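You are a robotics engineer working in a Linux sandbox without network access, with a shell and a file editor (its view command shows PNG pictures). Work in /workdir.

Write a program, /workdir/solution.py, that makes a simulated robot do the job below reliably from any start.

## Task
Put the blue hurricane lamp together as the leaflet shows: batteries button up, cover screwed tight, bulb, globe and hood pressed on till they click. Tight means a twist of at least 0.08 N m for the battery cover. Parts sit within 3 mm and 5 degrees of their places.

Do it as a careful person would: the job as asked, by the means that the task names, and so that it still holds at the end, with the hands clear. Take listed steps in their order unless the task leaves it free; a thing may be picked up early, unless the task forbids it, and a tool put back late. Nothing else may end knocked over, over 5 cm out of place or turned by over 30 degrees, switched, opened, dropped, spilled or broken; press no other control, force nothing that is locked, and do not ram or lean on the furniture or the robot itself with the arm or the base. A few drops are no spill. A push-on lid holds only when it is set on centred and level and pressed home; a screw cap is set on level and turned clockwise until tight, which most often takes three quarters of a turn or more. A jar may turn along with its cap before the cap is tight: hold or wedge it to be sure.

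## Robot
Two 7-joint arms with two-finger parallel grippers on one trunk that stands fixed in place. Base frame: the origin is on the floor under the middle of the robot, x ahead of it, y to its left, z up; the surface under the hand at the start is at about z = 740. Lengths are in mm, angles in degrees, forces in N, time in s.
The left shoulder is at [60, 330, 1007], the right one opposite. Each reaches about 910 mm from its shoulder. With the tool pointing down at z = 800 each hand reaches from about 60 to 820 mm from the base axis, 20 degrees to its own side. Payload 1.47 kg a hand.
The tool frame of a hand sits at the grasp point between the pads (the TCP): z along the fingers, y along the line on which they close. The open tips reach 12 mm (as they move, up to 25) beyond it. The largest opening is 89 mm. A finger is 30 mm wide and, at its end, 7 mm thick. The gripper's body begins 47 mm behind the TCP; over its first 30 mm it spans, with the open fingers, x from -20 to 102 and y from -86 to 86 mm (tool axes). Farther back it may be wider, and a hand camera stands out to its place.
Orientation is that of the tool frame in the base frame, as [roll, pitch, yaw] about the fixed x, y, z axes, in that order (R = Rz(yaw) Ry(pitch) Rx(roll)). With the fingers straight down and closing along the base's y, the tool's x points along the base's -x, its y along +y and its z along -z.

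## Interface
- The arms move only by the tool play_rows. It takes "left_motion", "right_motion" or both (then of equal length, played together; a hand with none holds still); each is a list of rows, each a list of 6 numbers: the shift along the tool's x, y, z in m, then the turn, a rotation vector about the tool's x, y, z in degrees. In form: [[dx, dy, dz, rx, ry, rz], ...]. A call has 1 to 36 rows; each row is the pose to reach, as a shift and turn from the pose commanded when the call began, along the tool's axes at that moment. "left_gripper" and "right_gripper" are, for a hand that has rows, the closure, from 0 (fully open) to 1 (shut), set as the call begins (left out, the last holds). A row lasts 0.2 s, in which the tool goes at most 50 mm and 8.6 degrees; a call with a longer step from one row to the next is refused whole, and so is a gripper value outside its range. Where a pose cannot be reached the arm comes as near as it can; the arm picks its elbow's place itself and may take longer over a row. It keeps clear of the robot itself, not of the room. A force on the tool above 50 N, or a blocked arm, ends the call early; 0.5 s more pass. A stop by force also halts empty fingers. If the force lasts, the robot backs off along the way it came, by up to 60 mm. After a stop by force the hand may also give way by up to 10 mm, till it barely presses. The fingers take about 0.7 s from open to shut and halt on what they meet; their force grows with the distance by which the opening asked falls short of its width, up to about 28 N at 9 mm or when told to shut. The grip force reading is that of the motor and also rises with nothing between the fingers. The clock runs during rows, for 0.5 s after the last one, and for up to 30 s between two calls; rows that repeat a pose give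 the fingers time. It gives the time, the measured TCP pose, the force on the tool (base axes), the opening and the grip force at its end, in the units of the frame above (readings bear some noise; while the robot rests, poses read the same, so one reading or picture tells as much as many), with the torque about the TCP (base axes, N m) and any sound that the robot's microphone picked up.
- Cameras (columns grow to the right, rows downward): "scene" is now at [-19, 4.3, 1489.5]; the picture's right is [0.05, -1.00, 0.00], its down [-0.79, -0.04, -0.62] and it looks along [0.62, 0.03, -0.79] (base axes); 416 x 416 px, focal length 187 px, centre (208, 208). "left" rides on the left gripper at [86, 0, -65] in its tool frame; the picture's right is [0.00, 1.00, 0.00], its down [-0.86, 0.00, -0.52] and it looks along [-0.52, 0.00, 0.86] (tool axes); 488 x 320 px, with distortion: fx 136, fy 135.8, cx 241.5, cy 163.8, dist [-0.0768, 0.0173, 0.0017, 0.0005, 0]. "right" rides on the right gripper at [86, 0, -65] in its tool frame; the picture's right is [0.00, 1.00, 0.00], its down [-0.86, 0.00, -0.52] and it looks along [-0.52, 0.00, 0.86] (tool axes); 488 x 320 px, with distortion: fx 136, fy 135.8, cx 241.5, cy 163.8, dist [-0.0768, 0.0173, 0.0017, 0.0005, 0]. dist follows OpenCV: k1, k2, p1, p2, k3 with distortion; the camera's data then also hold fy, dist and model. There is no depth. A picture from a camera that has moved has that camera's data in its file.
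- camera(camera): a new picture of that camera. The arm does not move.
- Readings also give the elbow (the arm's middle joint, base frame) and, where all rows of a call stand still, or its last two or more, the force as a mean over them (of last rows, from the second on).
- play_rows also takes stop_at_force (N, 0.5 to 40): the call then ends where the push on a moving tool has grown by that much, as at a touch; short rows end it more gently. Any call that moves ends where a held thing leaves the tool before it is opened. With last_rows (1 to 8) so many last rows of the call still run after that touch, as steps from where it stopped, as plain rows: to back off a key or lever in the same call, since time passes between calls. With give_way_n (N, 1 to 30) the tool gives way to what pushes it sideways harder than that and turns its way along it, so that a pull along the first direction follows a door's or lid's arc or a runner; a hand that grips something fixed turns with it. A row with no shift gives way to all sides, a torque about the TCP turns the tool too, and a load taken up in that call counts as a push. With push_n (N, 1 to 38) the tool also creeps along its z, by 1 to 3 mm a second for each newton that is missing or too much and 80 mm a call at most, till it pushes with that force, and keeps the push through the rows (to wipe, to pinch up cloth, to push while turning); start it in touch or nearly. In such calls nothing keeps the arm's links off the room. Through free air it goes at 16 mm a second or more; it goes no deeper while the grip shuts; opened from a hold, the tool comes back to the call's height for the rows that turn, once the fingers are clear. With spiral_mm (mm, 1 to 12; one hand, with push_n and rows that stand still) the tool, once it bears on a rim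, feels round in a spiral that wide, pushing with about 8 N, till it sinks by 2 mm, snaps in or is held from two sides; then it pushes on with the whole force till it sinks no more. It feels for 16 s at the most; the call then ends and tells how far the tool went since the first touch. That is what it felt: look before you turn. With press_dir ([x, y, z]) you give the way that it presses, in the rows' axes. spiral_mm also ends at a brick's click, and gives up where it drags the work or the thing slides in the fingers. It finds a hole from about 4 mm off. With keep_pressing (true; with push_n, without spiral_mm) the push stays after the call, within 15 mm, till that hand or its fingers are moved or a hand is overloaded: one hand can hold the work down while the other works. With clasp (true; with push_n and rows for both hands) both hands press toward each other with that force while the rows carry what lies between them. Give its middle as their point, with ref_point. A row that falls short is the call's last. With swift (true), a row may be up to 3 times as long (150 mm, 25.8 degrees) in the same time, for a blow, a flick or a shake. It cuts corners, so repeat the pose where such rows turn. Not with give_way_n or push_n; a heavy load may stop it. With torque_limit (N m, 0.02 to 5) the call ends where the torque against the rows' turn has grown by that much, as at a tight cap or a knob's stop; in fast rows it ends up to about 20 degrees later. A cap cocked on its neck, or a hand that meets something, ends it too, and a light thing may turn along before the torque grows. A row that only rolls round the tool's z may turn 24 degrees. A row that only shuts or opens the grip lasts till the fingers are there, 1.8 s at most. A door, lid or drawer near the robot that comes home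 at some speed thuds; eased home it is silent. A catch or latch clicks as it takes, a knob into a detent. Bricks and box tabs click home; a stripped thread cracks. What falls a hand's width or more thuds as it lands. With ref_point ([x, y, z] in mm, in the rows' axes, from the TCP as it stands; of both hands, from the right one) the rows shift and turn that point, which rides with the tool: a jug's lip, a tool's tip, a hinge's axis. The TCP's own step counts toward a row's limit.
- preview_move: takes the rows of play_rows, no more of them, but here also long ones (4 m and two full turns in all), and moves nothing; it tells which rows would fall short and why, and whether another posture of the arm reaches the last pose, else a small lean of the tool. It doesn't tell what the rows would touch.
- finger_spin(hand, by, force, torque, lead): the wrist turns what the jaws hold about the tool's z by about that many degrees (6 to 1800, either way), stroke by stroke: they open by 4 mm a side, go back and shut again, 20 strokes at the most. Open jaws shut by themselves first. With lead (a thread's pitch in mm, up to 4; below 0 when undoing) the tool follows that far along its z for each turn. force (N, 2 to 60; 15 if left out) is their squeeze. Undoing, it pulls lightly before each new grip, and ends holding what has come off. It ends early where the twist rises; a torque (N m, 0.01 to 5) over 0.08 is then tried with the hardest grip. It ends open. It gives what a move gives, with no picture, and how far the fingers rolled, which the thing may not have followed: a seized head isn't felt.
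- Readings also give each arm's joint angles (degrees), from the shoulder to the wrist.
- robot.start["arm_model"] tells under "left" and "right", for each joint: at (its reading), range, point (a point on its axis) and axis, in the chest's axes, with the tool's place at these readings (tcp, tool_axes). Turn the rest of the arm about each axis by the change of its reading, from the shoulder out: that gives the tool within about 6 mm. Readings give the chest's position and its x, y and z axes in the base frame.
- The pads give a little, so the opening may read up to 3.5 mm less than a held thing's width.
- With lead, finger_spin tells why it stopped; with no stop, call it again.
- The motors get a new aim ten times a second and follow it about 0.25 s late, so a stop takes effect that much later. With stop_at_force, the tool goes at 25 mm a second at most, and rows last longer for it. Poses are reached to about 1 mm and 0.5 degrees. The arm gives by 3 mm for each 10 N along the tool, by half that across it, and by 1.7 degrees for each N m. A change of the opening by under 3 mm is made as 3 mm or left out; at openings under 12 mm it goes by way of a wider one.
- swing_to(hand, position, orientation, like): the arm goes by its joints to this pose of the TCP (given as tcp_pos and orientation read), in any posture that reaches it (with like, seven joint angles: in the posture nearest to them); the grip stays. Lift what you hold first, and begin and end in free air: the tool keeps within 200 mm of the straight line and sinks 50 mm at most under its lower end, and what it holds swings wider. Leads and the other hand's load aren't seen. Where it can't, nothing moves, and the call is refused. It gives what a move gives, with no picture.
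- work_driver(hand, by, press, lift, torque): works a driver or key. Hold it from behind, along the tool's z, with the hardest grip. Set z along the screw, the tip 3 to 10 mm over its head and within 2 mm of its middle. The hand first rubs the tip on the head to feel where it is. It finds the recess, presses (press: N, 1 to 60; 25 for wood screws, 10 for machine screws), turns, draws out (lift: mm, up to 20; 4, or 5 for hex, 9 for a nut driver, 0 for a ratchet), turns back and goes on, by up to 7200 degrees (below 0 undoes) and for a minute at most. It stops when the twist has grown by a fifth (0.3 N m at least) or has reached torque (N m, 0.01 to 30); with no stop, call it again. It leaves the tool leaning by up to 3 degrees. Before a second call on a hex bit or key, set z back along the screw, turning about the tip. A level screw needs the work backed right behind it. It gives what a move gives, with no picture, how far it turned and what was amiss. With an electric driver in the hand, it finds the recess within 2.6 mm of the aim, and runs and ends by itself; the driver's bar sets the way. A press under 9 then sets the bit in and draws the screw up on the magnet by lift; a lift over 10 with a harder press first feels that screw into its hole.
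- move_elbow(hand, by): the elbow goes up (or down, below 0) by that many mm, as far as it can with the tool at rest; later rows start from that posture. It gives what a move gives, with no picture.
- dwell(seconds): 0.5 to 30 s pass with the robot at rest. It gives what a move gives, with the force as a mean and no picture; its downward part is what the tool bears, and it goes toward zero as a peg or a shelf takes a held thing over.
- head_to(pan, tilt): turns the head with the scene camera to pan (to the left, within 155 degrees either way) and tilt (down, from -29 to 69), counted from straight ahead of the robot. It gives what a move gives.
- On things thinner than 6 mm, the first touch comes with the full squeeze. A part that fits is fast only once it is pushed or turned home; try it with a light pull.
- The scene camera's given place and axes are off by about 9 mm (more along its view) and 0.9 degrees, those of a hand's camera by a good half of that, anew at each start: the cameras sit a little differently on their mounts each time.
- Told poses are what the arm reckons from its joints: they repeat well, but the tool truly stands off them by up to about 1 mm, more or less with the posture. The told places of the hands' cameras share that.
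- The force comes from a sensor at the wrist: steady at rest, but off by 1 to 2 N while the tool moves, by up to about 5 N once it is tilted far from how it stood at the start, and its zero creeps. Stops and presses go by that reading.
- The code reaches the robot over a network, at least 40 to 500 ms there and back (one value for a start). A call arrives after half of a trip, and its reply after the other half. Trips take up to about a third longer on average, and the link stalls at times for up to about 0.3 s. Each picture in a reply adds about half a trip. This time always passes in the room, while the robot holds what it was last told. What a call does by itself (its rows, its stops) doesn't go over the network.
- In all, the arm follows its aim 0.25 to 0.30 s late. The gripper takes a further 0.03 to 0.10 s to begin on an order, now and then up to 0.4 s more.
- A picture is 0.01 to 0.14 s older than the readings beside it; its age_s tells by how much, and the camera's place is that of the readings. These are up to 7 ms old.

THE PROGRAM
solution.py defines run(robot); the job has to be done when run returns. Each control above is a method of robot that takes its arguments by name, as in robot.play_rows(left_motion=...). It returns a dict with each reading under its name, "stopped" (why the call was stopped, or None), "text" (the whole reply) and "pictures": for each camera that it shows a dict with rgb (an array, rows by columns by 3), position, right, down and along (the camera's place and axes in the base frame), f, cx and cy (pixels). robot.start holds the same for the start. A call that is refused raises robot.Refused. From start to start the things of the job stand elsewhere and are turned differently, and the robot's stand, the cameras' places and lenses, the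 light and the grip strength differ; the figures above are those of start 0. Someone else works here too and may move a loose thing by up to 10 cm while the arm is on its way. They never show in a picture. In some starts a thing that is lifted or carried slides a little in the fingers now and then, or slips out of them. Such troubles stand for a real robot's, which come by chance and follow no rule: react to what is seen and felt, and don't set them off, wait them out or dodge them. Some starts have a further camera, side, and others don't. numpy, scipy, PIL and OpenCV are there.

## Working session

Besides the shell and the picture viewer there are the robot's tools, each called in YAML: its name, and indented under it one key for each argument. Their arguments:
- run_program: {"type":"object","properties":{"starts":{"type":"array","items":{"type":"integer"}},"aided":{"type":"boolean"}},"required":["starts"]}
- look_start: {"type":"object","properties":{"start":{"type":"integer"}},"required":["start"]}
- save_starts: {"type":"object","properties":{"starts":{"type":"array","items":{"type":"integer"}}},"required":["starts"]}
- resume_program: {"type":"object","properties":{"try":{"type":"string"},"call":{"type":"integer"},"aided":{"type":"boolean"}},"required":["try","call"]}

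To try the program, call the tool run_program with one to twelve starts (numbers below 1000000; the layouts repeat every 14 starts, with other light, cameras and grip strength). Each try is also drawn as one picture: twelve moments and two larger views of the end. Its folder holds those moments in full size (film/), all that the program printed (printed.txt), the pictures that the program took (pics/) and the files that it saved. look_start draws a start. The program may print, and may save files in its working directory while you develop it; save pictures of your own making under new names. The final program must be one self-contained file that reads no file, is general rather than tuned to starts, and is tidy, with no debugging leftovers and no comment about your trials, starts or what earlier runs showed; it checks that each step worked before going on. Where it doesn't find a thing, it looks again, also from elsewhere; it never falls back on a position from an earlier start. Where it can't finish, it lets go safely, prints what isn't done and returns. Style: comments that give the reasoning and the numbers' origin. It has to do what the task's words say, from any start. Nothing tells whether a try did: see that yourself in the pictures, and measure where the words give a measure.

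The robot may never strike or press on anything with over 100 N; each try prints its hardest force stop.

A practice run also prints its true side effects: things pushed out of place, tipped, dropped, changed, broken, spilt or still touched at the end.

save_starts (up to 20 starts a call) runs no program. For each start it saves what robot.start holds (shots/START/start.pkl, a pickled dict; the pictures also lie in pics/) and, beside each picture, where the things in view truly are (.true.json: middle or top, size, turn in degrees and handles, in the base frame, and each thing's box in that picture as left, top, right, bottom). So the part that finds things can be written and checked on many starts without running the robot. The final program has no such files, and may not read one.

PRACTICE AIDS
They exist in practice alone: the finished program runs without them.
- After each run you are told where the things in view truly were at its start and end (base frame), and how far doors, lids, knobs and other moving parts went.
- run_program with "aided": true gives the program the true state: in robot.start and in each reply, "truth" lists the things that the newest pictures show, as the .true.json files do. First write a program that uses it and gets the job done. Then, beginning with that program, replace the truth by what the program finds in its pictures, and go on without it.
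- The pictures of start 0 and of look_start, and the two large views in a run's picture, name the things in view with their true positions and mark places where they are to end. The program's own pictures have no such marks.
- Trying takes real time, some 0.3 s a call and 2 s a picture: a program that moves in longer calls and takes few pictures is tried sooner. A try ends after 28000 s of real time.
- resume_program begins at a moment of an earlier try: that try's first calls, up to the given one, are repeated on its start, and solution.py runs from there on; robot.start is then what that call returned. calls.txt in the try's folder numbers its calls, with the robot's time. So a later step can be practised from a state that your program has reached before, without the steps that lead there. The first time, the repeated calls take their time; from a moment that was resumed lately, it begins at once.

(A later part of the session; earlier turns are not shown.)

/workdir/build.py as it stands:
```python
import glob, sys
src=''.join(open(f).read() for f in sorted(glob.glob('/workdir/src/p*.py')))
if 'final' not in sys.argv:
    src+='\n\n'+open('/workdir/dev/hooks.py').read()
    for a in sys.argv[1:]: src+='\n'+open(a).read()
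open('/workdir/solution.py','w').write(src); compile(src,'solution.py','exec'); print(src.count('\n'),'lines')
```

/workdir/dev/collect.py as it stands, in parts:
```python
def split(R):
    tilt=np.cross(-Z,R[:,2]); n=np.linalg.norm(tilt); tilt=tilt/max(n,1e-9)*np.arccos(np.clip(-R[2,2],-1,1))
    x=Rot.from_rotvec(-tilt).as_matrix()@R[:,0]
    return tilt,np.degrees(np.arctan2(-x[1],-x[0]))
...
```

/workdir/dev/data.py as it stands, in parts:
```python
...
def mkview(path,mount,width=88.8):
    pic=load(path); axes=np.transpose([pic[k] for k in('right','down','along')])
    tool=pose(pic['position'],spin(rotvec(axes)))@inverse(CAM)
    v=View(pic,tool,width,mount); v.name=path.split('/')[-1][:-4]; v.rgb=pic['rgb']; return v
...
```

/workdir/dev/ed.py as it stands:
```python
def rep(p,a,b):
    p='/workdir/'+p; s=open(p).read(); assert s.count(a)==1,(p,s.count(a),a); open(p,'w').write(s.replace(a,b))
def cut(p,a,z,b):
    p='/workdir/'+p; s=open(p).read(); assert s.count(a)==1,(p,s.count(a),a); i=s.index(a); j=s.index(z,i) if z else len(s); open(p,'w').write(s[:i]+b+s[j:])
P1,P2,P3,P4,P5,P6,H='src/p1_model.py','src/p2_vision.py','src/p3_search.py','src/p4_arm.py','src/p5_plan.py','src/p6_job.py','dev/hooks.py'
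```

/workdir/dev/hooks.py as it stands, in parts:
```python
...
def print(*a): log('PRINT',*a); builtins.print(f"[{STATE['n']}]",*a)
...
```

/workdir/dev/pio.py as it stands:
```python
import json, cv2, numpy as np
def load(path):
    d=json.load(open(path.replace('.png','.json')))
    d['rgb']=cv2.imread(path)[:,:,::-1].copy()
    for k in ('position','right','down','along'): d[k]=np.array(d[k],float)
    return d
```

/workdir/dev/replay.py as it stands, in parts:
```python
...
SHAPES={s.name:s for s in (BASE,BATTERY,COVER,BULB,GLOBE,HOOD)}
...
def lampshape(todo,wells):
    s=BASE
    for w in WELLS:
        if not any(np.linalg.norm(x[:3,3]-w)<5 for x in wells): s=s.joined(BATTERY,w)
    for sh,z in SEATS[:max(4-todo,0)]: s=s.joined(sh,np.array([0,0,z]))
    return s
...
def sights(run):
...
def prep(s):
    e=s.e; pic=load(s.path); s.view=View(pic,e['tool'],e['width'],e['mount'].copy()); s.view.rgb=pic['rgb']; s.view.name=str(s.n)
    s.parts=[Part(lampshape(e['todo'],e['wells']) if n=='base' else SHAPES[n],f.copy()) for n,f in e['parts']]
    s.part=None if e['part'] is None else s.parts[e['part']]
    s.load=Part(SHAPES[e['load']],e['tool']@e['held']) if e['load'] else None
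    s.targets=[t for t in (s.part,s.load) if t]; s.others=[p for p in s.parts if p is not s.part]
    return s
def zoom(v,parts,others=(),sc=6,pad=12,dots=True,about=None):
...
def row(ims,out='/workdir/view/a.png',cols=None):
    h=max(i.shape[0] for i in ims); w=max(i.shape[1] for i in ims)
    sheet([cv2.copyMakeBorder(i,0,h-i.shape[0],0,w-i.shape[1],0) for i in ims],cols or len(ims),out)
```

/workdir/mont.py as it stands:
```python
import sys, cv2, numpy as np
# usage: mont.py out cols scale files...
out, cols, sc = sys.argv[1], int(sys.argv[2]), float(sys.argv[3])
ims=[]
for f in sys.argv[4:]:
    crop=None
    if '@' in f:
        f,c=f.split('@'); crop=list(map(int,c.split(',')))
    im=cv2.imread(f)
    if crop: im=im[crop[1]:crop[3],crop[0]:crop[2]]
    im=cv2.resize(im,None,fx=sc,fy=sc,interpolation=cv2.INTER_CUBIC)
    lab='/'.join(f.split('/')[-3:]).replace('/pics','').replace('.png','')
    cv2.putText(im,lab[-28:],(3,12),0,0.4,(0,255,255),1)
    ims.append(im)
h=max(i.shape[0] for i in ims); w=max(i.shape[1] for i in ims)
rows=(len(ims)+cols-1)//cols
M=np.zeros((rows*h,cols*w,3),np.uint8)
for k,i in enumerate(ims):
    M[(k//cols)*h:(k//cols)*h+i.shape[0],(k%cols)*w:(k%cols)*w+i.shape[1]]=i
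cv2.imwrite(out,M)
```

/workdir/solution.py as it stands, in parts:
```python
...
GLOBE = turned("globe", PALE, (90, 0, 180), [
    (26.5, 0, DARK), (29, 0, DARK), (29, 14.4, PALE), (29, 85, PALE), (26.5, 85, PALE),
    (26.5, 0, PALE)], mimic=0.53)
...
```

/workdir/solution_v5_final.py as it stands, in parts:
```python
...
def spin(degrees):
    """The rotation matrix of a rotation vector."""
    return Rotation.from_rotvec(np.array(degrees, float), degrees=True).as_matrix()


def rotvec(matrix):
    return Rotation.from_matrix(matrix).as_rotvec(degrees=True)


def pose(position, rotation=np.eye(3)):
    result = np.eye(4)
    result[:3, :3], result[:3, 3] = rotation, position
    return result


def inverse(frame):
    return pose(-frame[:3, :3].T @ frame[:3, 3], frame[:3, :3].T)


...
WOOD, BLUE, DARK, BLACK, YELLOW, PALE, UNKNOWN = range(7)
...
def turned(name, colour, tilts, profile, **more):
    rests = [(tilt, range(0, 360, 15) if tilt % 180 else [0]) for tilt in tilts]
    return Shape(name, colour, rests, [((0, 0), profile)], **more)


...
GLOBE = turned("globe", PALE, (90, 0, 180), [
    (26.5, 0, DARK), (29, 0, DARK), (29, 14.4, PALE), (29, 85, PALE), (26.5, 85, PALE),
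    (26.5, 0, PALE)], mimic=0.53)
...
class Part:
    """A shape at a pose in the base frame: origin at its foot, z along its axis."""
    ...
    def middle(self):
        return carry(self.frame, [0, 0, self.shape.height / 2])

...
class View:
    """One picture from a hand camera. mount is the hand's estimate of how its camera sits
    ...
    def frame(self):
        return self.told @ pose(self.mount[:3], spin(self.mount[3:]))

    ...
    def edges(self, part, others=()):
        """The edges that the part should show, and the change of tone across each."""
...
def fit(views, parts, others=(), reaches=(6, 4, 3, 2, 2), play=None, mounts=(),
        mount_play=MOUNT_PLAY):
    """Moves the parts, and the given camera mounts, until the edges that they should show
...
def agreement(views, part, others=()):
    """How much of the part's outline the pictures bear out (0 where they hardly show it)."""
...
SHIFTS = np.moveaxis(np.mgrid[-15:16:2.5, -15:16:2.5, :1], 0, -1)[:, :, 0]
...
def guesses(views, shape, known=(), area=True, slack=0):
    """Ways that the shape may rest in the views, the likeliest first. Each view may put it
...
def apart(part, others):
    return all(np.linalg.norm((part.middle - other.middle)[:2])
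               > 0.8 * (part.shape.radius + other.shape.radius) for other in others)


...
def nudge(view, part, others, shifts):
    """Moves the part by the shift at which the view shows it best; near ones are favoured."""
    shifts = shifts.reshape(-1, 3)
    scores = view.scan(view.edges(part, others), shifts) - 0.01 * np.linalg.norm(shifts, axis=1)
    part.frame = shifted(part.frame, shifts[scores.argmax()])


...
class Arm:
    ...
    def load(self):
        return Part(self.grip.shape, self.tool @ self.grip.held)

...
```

View /workdir/runs/062_start63061/film.png

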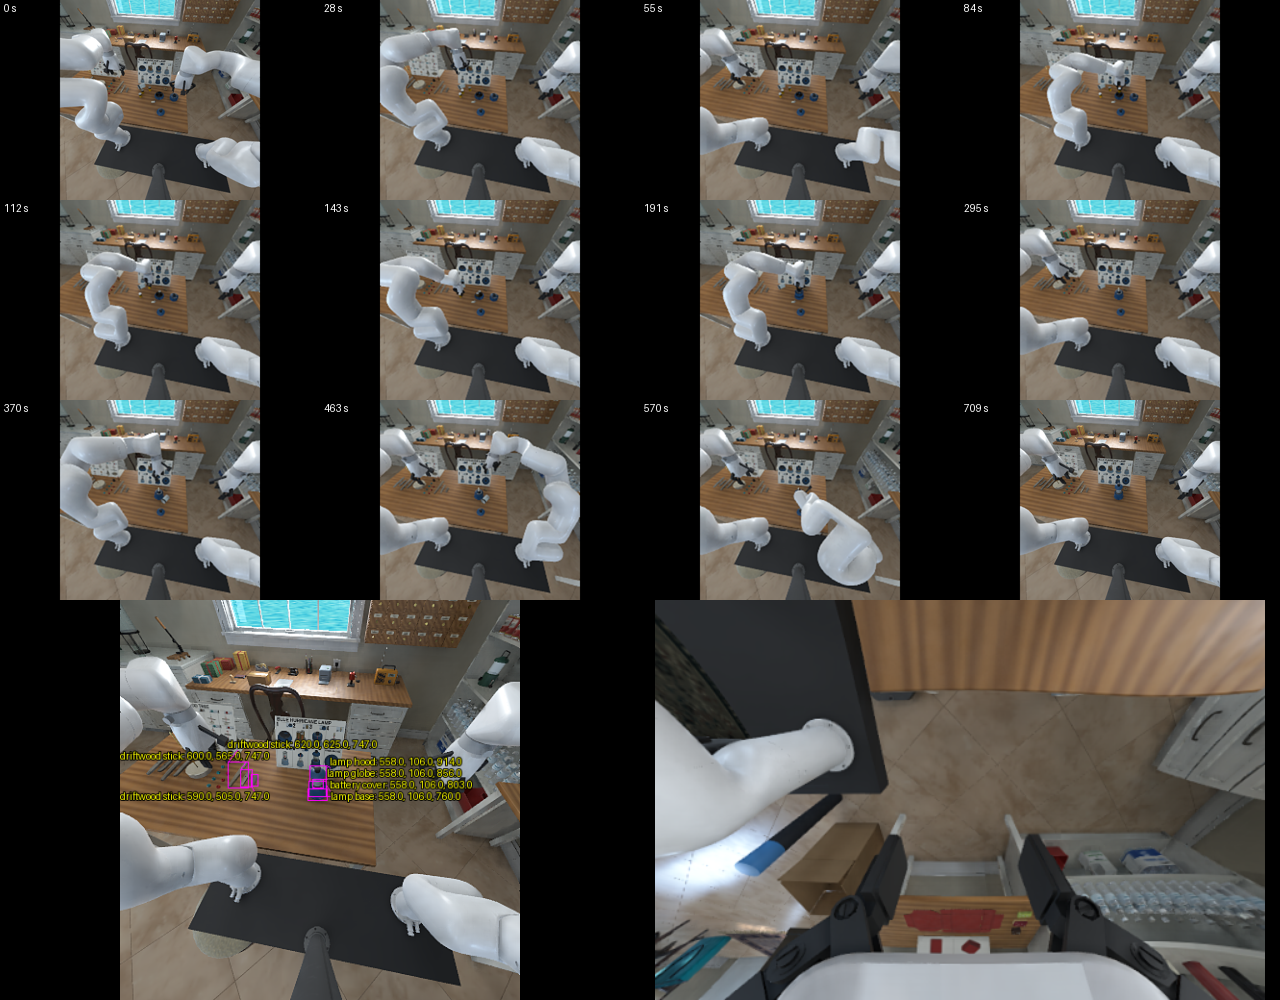

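```bash
cd /workdir && P=runs/062_start63061/pics; python3 mont.py /tmp/m.png 2 2 $P/208_right.png $P/251_right.png $P/293_right.png $P/334_right.png
```

```text
(no output)
```

View /tmp/m.png

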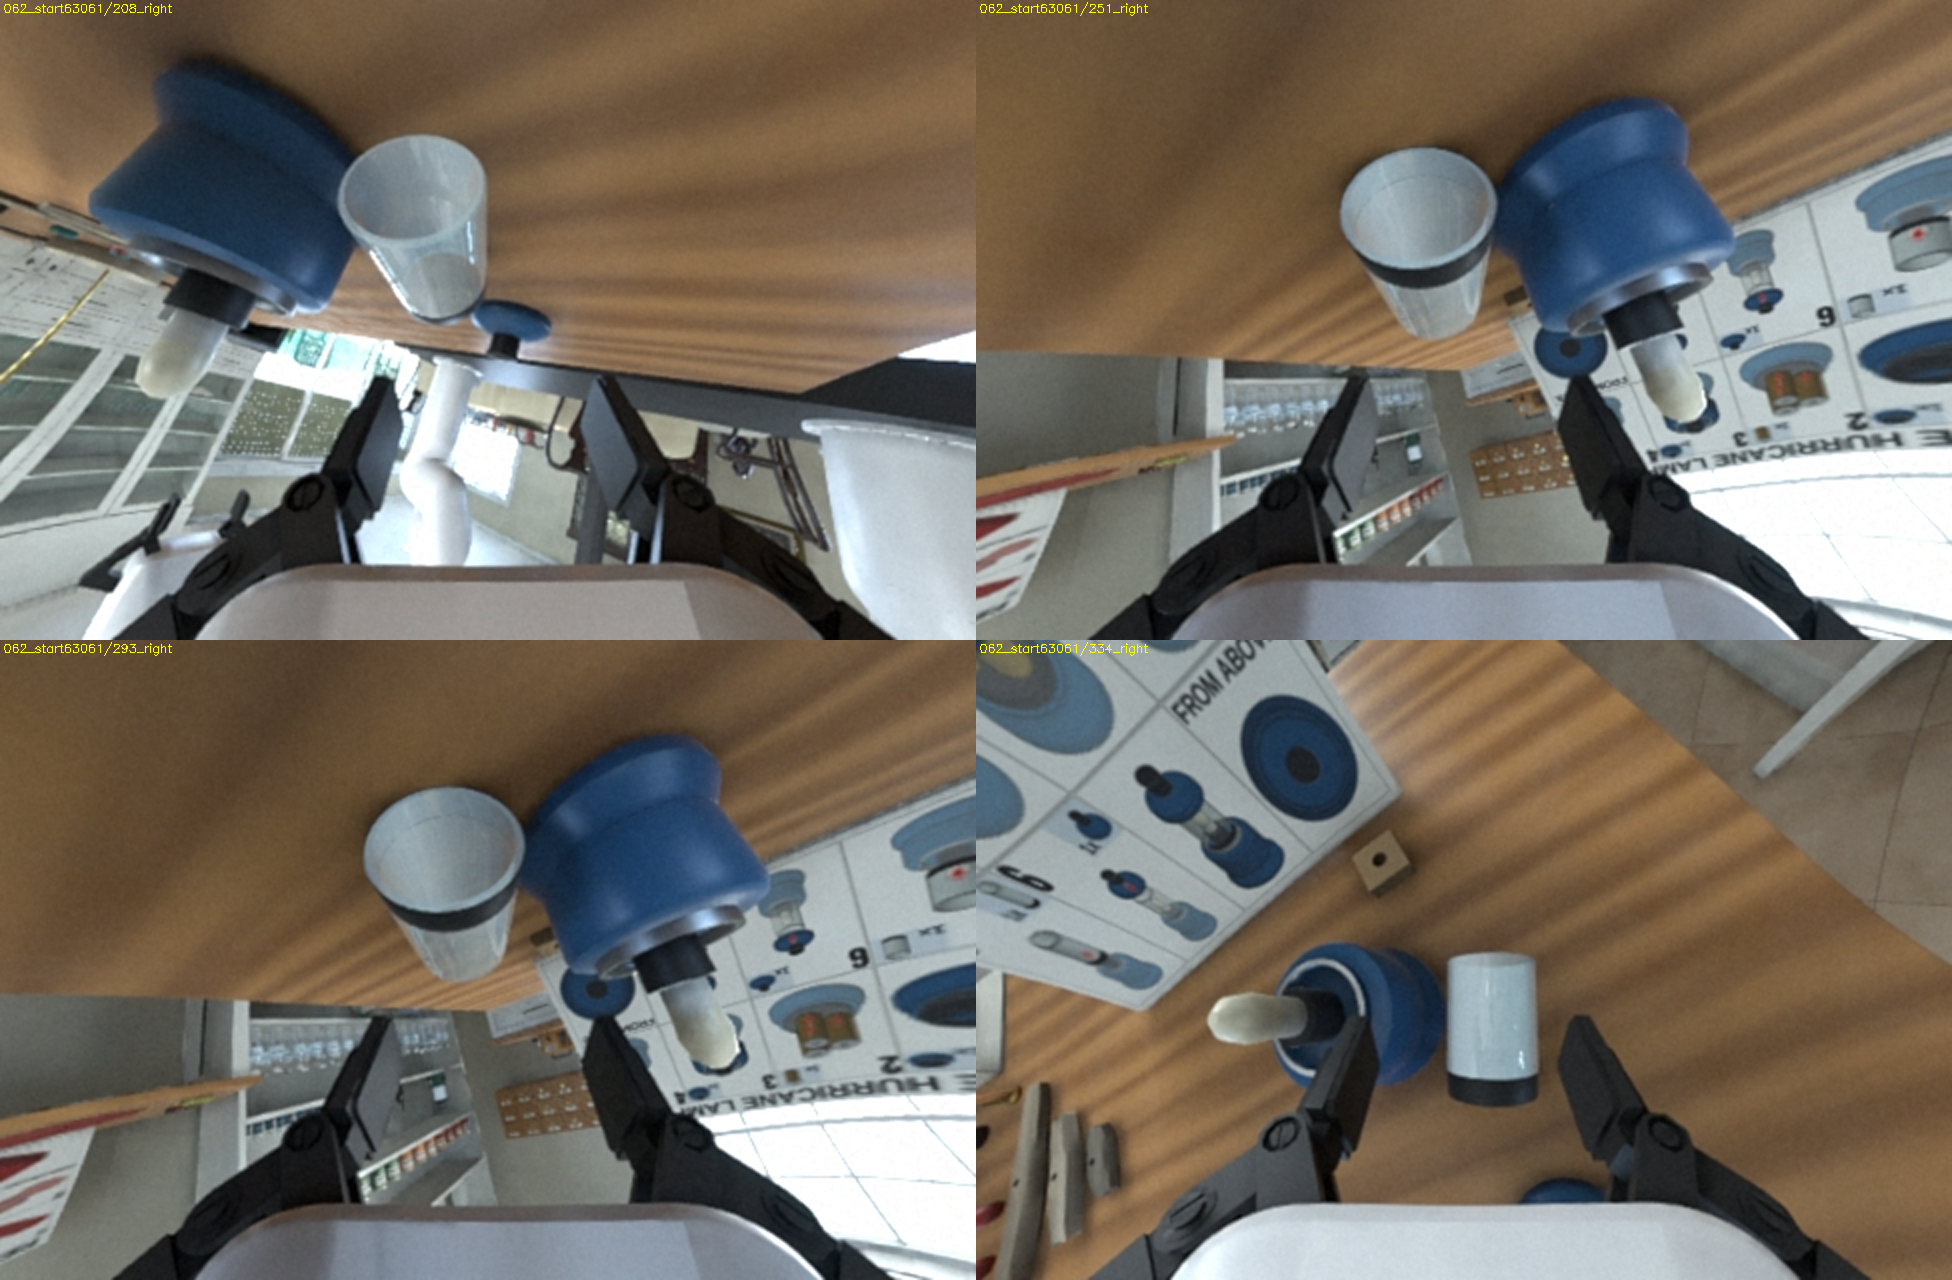

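```bash
cd /workdir && cat dev/replay.py | head -40; cat runs/062_start63061/pics/251_right.json | head -c 700; ls runs/062_start63061/pics | grep 251
```

```text
import pickle
from data import *
SHAPES={s.name:s for s in (BASE,BATTERY,COVER,BULB,GLOBE,HOOD)}
SEATS=[(COVER,30),(BULB,84.5),(GLOBE,73.5),(HOOD,151)]
def lampshape(todo,wells):
    s=BASE
    for w in WELLS:
        if not any(np.linalg.norm(x[:3,3]-w)<5 for x in wells): s=s.joined(BATTERY,w)
    for sh,z in SEATS[:max(4-todo,0)]: s=s.joined(sh,np.array([0,0,z]))
    return s
class S: pass
def sights(run):
    d=glob.glob(f'/workdir/runs/{run}*')[0] if not run.startswith('/') else run
    calls=[int(l.split()[0]) for l in open(d+'/calls.txt') if l.split()[-1]=='camera']
    pics=[f for f in sorted(glob.glob(d+'/pics/*.png'),key=lambda f:int(f.split('/')[-1].split('_')[0])) if not f.split('/')[-1].startswith('000')]
    at=dict(zip(calls[len(calls)-len(pics):],pics)); out={}
    for e in pickle.load(open(d+'/sights.pkl','rb')):
        if e['n'] not in at: continue
        s=S(); s.e=e; s.n=e['n']; s.path=at[e['n']]; s.tool=e['tool']; out[s.n]=s
    return out
def prep(s):
    e=s.e; pic=load(s.path); s.view=View(pic,e['tool'],e['width'],e['mount'].copy()); s.view.rgb=pic['rgb']; s.view.name=str(s.n)
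    s.parts=[Part(lampshape(e['todo'],e['wells']) if n=='base' else SHAPES[n],f.copy()) for n,f in e['parts']]
    s.part=None if e['part'] is None else s.parts[e['part']]
    s.load=Part(SHAPES[e['load']],e['tool']@e['held']) if e['load'] else None
    s.targets=[t for t in (s.part,s.load) if t]; s.others=[p for p in s.parts if p is not s.part]
    return s
def zoom(v,parts,others=(),sc=6,pad=12,dots=True,about=None):
    px=np.vstack([v.project(p.hull) for p in (about or parts)]); lo=np.maximum(px.min(0)-pad,0).astype(int); hi=np.minimum(px.max(0)+pad,v.size).astype(int)
    im=(255*(v.rgb/255.)**.7).astype(np.uint8)[lo[1]:hi[1],lo[0]:hi[0],::-1]
    im=cv2.resize(im,None,fx=sc,fy=sc,interpolation=cv2.INTER_CUBIC)
    if dots:
      for p in parts:
        e=v.edges(p,[*parts,*others]); lk=v.likeness(e,e.pixels[:,None])[:,0]
        for q,l in zip((e.pixels-lo+.5)*sc-.5,lk): cv2.circle(im,(int(q[0]*8),int(q[1]*8)),10,(0,255,0) if l>.5 else (0,255,255) if l>.1 else (0,0,255),-1,cv2.LINE_AA,3)
    return im
def row(ims,out='/workdir/view/a.png',cols=None):
    h=max(i.shape[0] for i in ims); w=max(i.shape[1] for i in ims)
    sheet([cv2.copyMakeBorder(i,0,h-i.shape[0],0,w-i.shape[1],0) for i in ims],cols or len(ims),out)
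{"position": [402.2, 81.8, 847.6], "right": [0.4765, 0.8392, 0.2621], "down": [0.1576, -0.3748, 0.9137], "along": [0.8649, -0.3941, -0.3109], "f": 136.0, "cx": 241.5, "cy": 163.8, "fy": 135.8, "dist": [-0.0768, 0.0173, 0.0017, 0.0005, 0], "model": "radial", "age_s": 0.053}251_right.json
251_right.png
```

```bash
cd /workdir && cat dev/data.py | head -30; cat > dev/t31.py <<'EOF'
from replay import *
import json
def view_of(path,width):
    pic=load(path); ax=np.transpose([pic[k] for k in('right','down','along')]); cam=pose(pic['position'],spin(rotvec(ax)))
    c,s=0.8572,0.515
    rel=pose([86,0,-65],np.transpose([[0,1,0],[-c,0,-s],[-s,0,c]]))
    v=View(pic,cam@inverse(rel),width,np.zeros(6)); v.rgb=pic['rgb']; return v
P='/workdir/runs/062_start63061/pics/'
def globe(face,inner=PALE):
    return turned("globe",PALE,(90,0,180),[(26.5,0,face),(29,0,DARK),(29,14.4,PALE),(29,85,PALE),(26.5,85,PALE),(26.5,0,PALE)],mimic=.53)
top=view_of(P+'334_right.png',78)
g=max(guesses([top],GLOBE,slack=3)[:4],key=lambda p:(fit([top],[p]),agreement([top],p))[1])
print(g.middle,g.axis)
lamp=Part(lampshape(2,[]),pose([558,106,740]))
ims=[]
for n in ('208','251','293','334'):
    v=view_of(P+n+'_right.png',78); l=Part(lamp.shape,lamp.frame.copy()); fit([v],[l])
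    for face in (DARK,PALE):
        p=Part(globe(face),g.frame.copy()); nudge(v,p,[l,p],SHIFTS); fit([v],[p],[l])
        print(n,face,p.middle.round(1),round(agreement([v],p,[l]),2),len(v.edges(p,[l]).points)); ims.append(zoom(v,[p],[l],sc=4))
row(ims,'/tmp/m.png',4)
EOF
cd dev && python3 t31.py
```

```text
import glob, json, re, sys, time, numpy as np, cv2
sys.path.insert(0,'/workdir/dev')
from pio import load
ns={}
for f in sorted(glob.glob('/workdir/src/p[123]*.py')): exec(compile(open(f).read(),f,'exec'),globals())
np.set_printoptions(precision=2,suppress=True,linewidth=200)
CAM=pose([86,0,-65],spin(rotvec(np.array([[0,1,0],unit([-.856,0,-.517]),unit([-.517,0,.856])]).T)))
def mkview(path,mount,width=88.8):
    pic=load(path); axes=np.transpose([pic[k] for k in('right','down','along')])
    tool=pose(pic['position'],spin(rotvec(axes)))@inverse(CAM)
    v=View(pic,tool,width,mount); v.name=path.split('/')[-1][:-4]; v.rgb=pic['rgb']; return v
def survey(n):
    d=glob.glob(f'/workdir/runs/02[01]_start{n}')[0]; mounts=dict(left=np.zeros(6),right=np.zeros(6))
    fs=[f for f in sorted(glob.glob(d+'/pics/*.png')) if int(f.split('/')[-1][:3])>2]
    return [mkview(f,mounts[f.split('_')[-1][:-4]]) for f in fs],mounts
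SH={'lamp base':BASE,'yellow battery':BATTERY,'battery cover':COVER,'lamp bulb':BULB,'lamp globe':GLOBE,'lamp hood':HOOD}
def truth(n):
    out={}
    for f in glob.glob(f'/workdir/shots/{n%14}/pics/*.true.json')+glob.glob(f'/workdir/shots/{n%14+14}/pics/*.true.json'):
        t=json.load(open(f)); t=t.get('things',t) if isinstance(t,dict) else t
        for o in t:
            if o['name'] in SH: out[o['name'],round(o['centre'][0]/5),round(o['centre'][1]/5)]=o
    return list(out.values())
def draw(v,parts,sc=2,others=()):
    im=(255*(v.rgb/255.)**.75).astype(np.uint8)[:,:,::-1].copy(); im[np.isfinite(v.free)]=im[np.isfinite(v.free)]*np.array([.8,1,.8])+[0,20,0]
    im=cv2.resize(im,None,fx=sc,fy=sc,interpolation=cv2.INTER_CUBIC)
    for p in parts:
        e=v.edges(p,[*parts,*others])
        for q in (e.pixels+.5)*sc-.5: im[int(np.clip(q[1]+.5,0,im.shape[0]-1)),int(np.clip(q[0]+.5,0,im.shape[1]-1))]=(0,0,255)
    cv2.putText(im,v.name,(3,12),0,.4,(0,255,255)); return im
[508.44  17.62 769.  ] [ 0.87 -0.5   0.  ]
208 2 [508.1  19.4 769. ] 0.57 151
208 5 [508.1  19.4 769. ] 0.57 151
251 2 [507.5  27.7 769. ] 0.47 289
251 5 [510.   26.3 769. ] 0.81 184
293 2 [507.8  27.3 769. ] 0.48 298
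293 5 [510.2  26.1 769. ] 0.81 188
334 2 [508.5  17.6 769. ] 0.83 122
334 5 [508.5  17.6 769. ] 0.83 122
```

View /tmp/m.png

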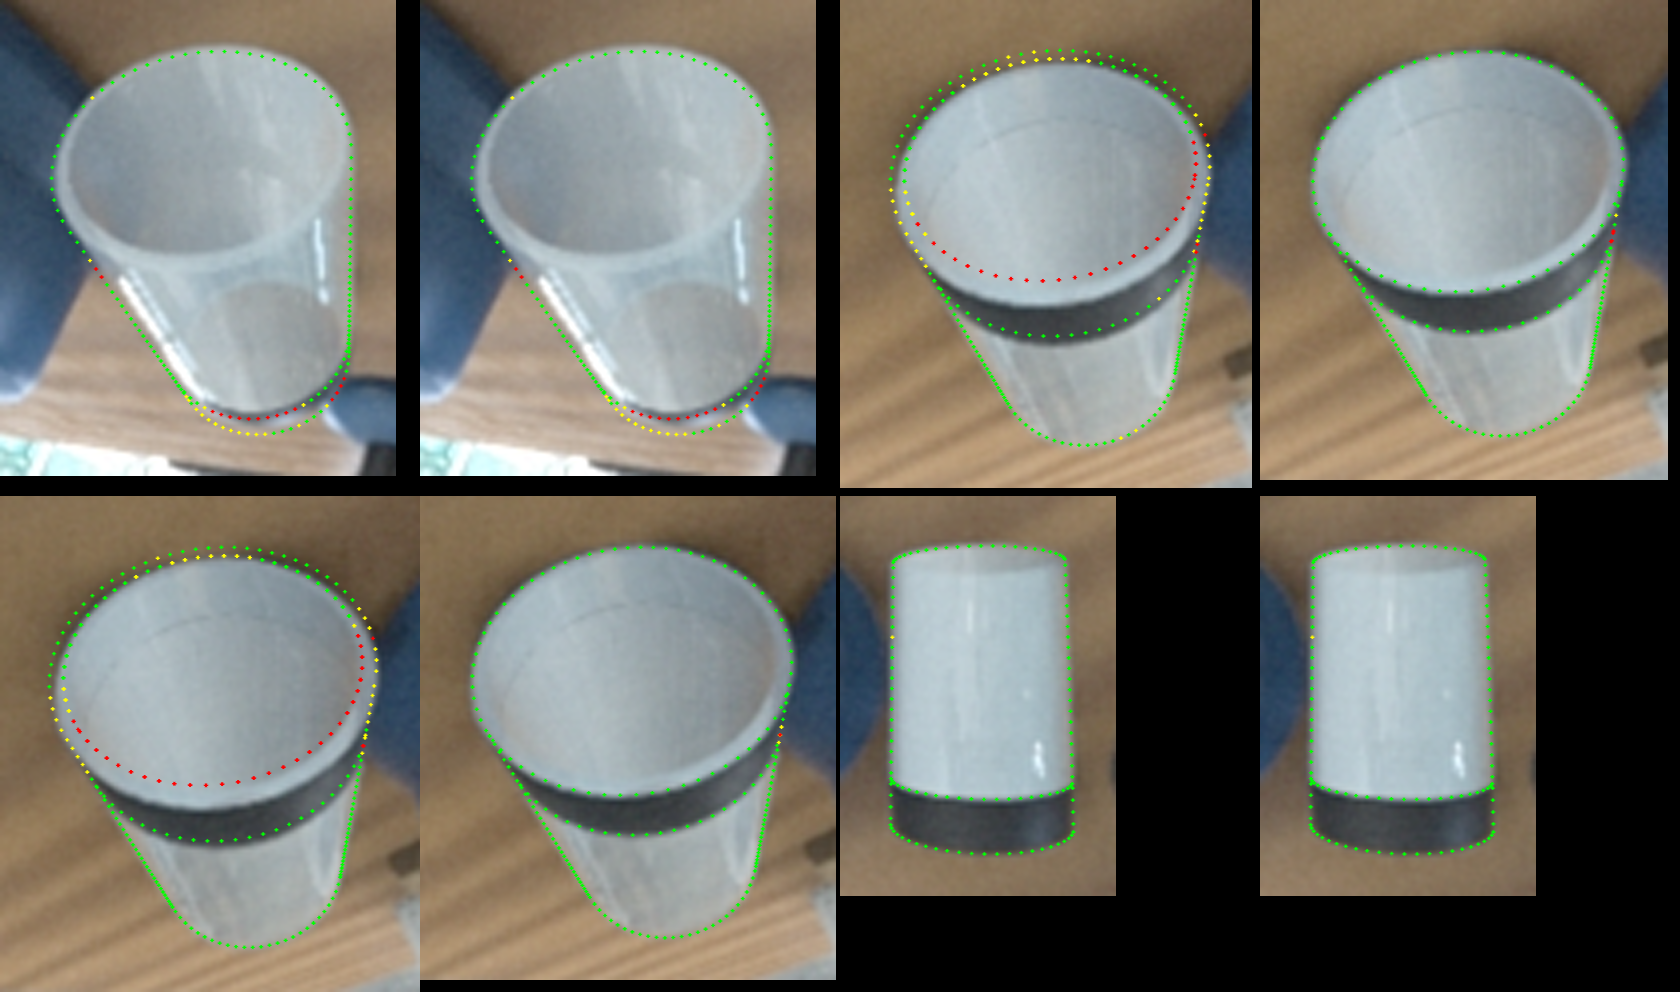

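```bash
cd /workdir && cat > dev/t32.py <<'EOF'
from replay import *
from multiprocessing import Pool
NEW=turned("globe",PALE,(90,0,180),[(26.5,0,PALE),(29,0,DARK),(29,14.4,PALE),(29,85,PALE),(26.5,85,PALE),(26.5,0,PALE)],mimic=.53)
def one(d):
    out=[]
    S_=sights(d)
    for n,s in S_.items():
        e=s.e
        if e['part'] is None or e['parts'][e['part']][0]!='globe': continue
        r=[]
        for sh in (GLOBE,NEW):
            prep(s); s.part.shape=sh
            nudge(s.view,s.part,s.parts,SHIFTS); fit([s.view],[s.part],s.others); r.append((agreement([s.view],s.part,s.parts),s.part.middle))
        out.append(('close',d.split('/')[-1],n,r[0][0],r[1][0],np.linalg.norm(r[0][1]-r[1][1])))
    sv=pickle.load(open(sorted(glob.glob(d+'/survey_*.pkl'))[0],'rb'))
    fs=[f for f in sorted(glob.glob(d+'/pics/*.png')) if int(f.split('/')[-1][:3])>2][:8]
    views=[mkview(f,sv['mounts'][f.endswith('right.png')]) for f in fs]
    parts=[Part(SHAPES[n],f) for n,f in sv['parts']]; g=[p for p in parts if p.shape is GLOBE]
    if g:
        o=[p for p in parts if p is not g[0]]; r=[]
        for sh in (GLOBE,NEW):
            p=Part(sh,g[0].frame.copy()); fit(views,[p],o,reaches=(4,3,2)); a=agreement(views,p,o)
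            m=guesses(views,sh,parts,sv['table'])[:4]
            for q in m: fit(views,[q],parts,reaches=(4,3,2))
            r.append((a,p.middle,max([agreement(views,q,parts) for q in m if apart(q,parts)],default=0)))
        out.append(('survey',d.split('/')[-1],0,r[0][0],r[1][0],np.linalg.norm(r[0][1]-r[1][1]),r[0][2],r[1][2]))
    return out
if __name__=='__main__':
    R=sum(Pool(4).map(one,sorted(glob.glob('/workdir/runs/05[01]_start*')+glob.glob('/workdir/runs/061_start*'))),[])
    for k in ('close','survey'):
        a=np.array([r[3:] for r in R if r[0]==k]); print(k,len(a)); print(np.percentile(a,[0,10,50,90,100],axis=0).T, 'diff',np.percentile(a[:,1]-a[:,0],[0,10,50,90,100]))
EOF
cd dev && OMP_NUM_THREADS=1 OPENBLAS_NUM_THREADS=1 timeout 550 python3 t32.py
```

```text
close 47
[[0.57 0.71 0.82 0.86 0.88]
 [0.57 0.71 0.82 0.86 0.88]
 [0.   0.   0.   0.   0.  ]] diff [0. 0. 0. 0. 0.]
survey 36
[[0.8  0.83 0.87 0.88 0.9 ]
 [0.8  0.82 0.87 0.89 0.9 ]
 [0.   0.   0.04 0.08 0.17]
 [0.31 0.32 0.36 0.45 0.49]
 [0.31 0.32 0.37 0.45 0.49]] diff [-0.01 -0.    0.    0.    0.01]
```

```bash
cd /workdir && cat > dev/e.py <<'EOF'
from ed import *
rep(P1,'(26.5, 0, DARK), (29, 0, DARK)','(26.5, 0, PALE), (29, 0, DARK)')
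EOF
cd dev && python3 e.py && cd .. && python3 build.py final && cp solution.py solution_v6_final.py
```

```text
1401 lines
```

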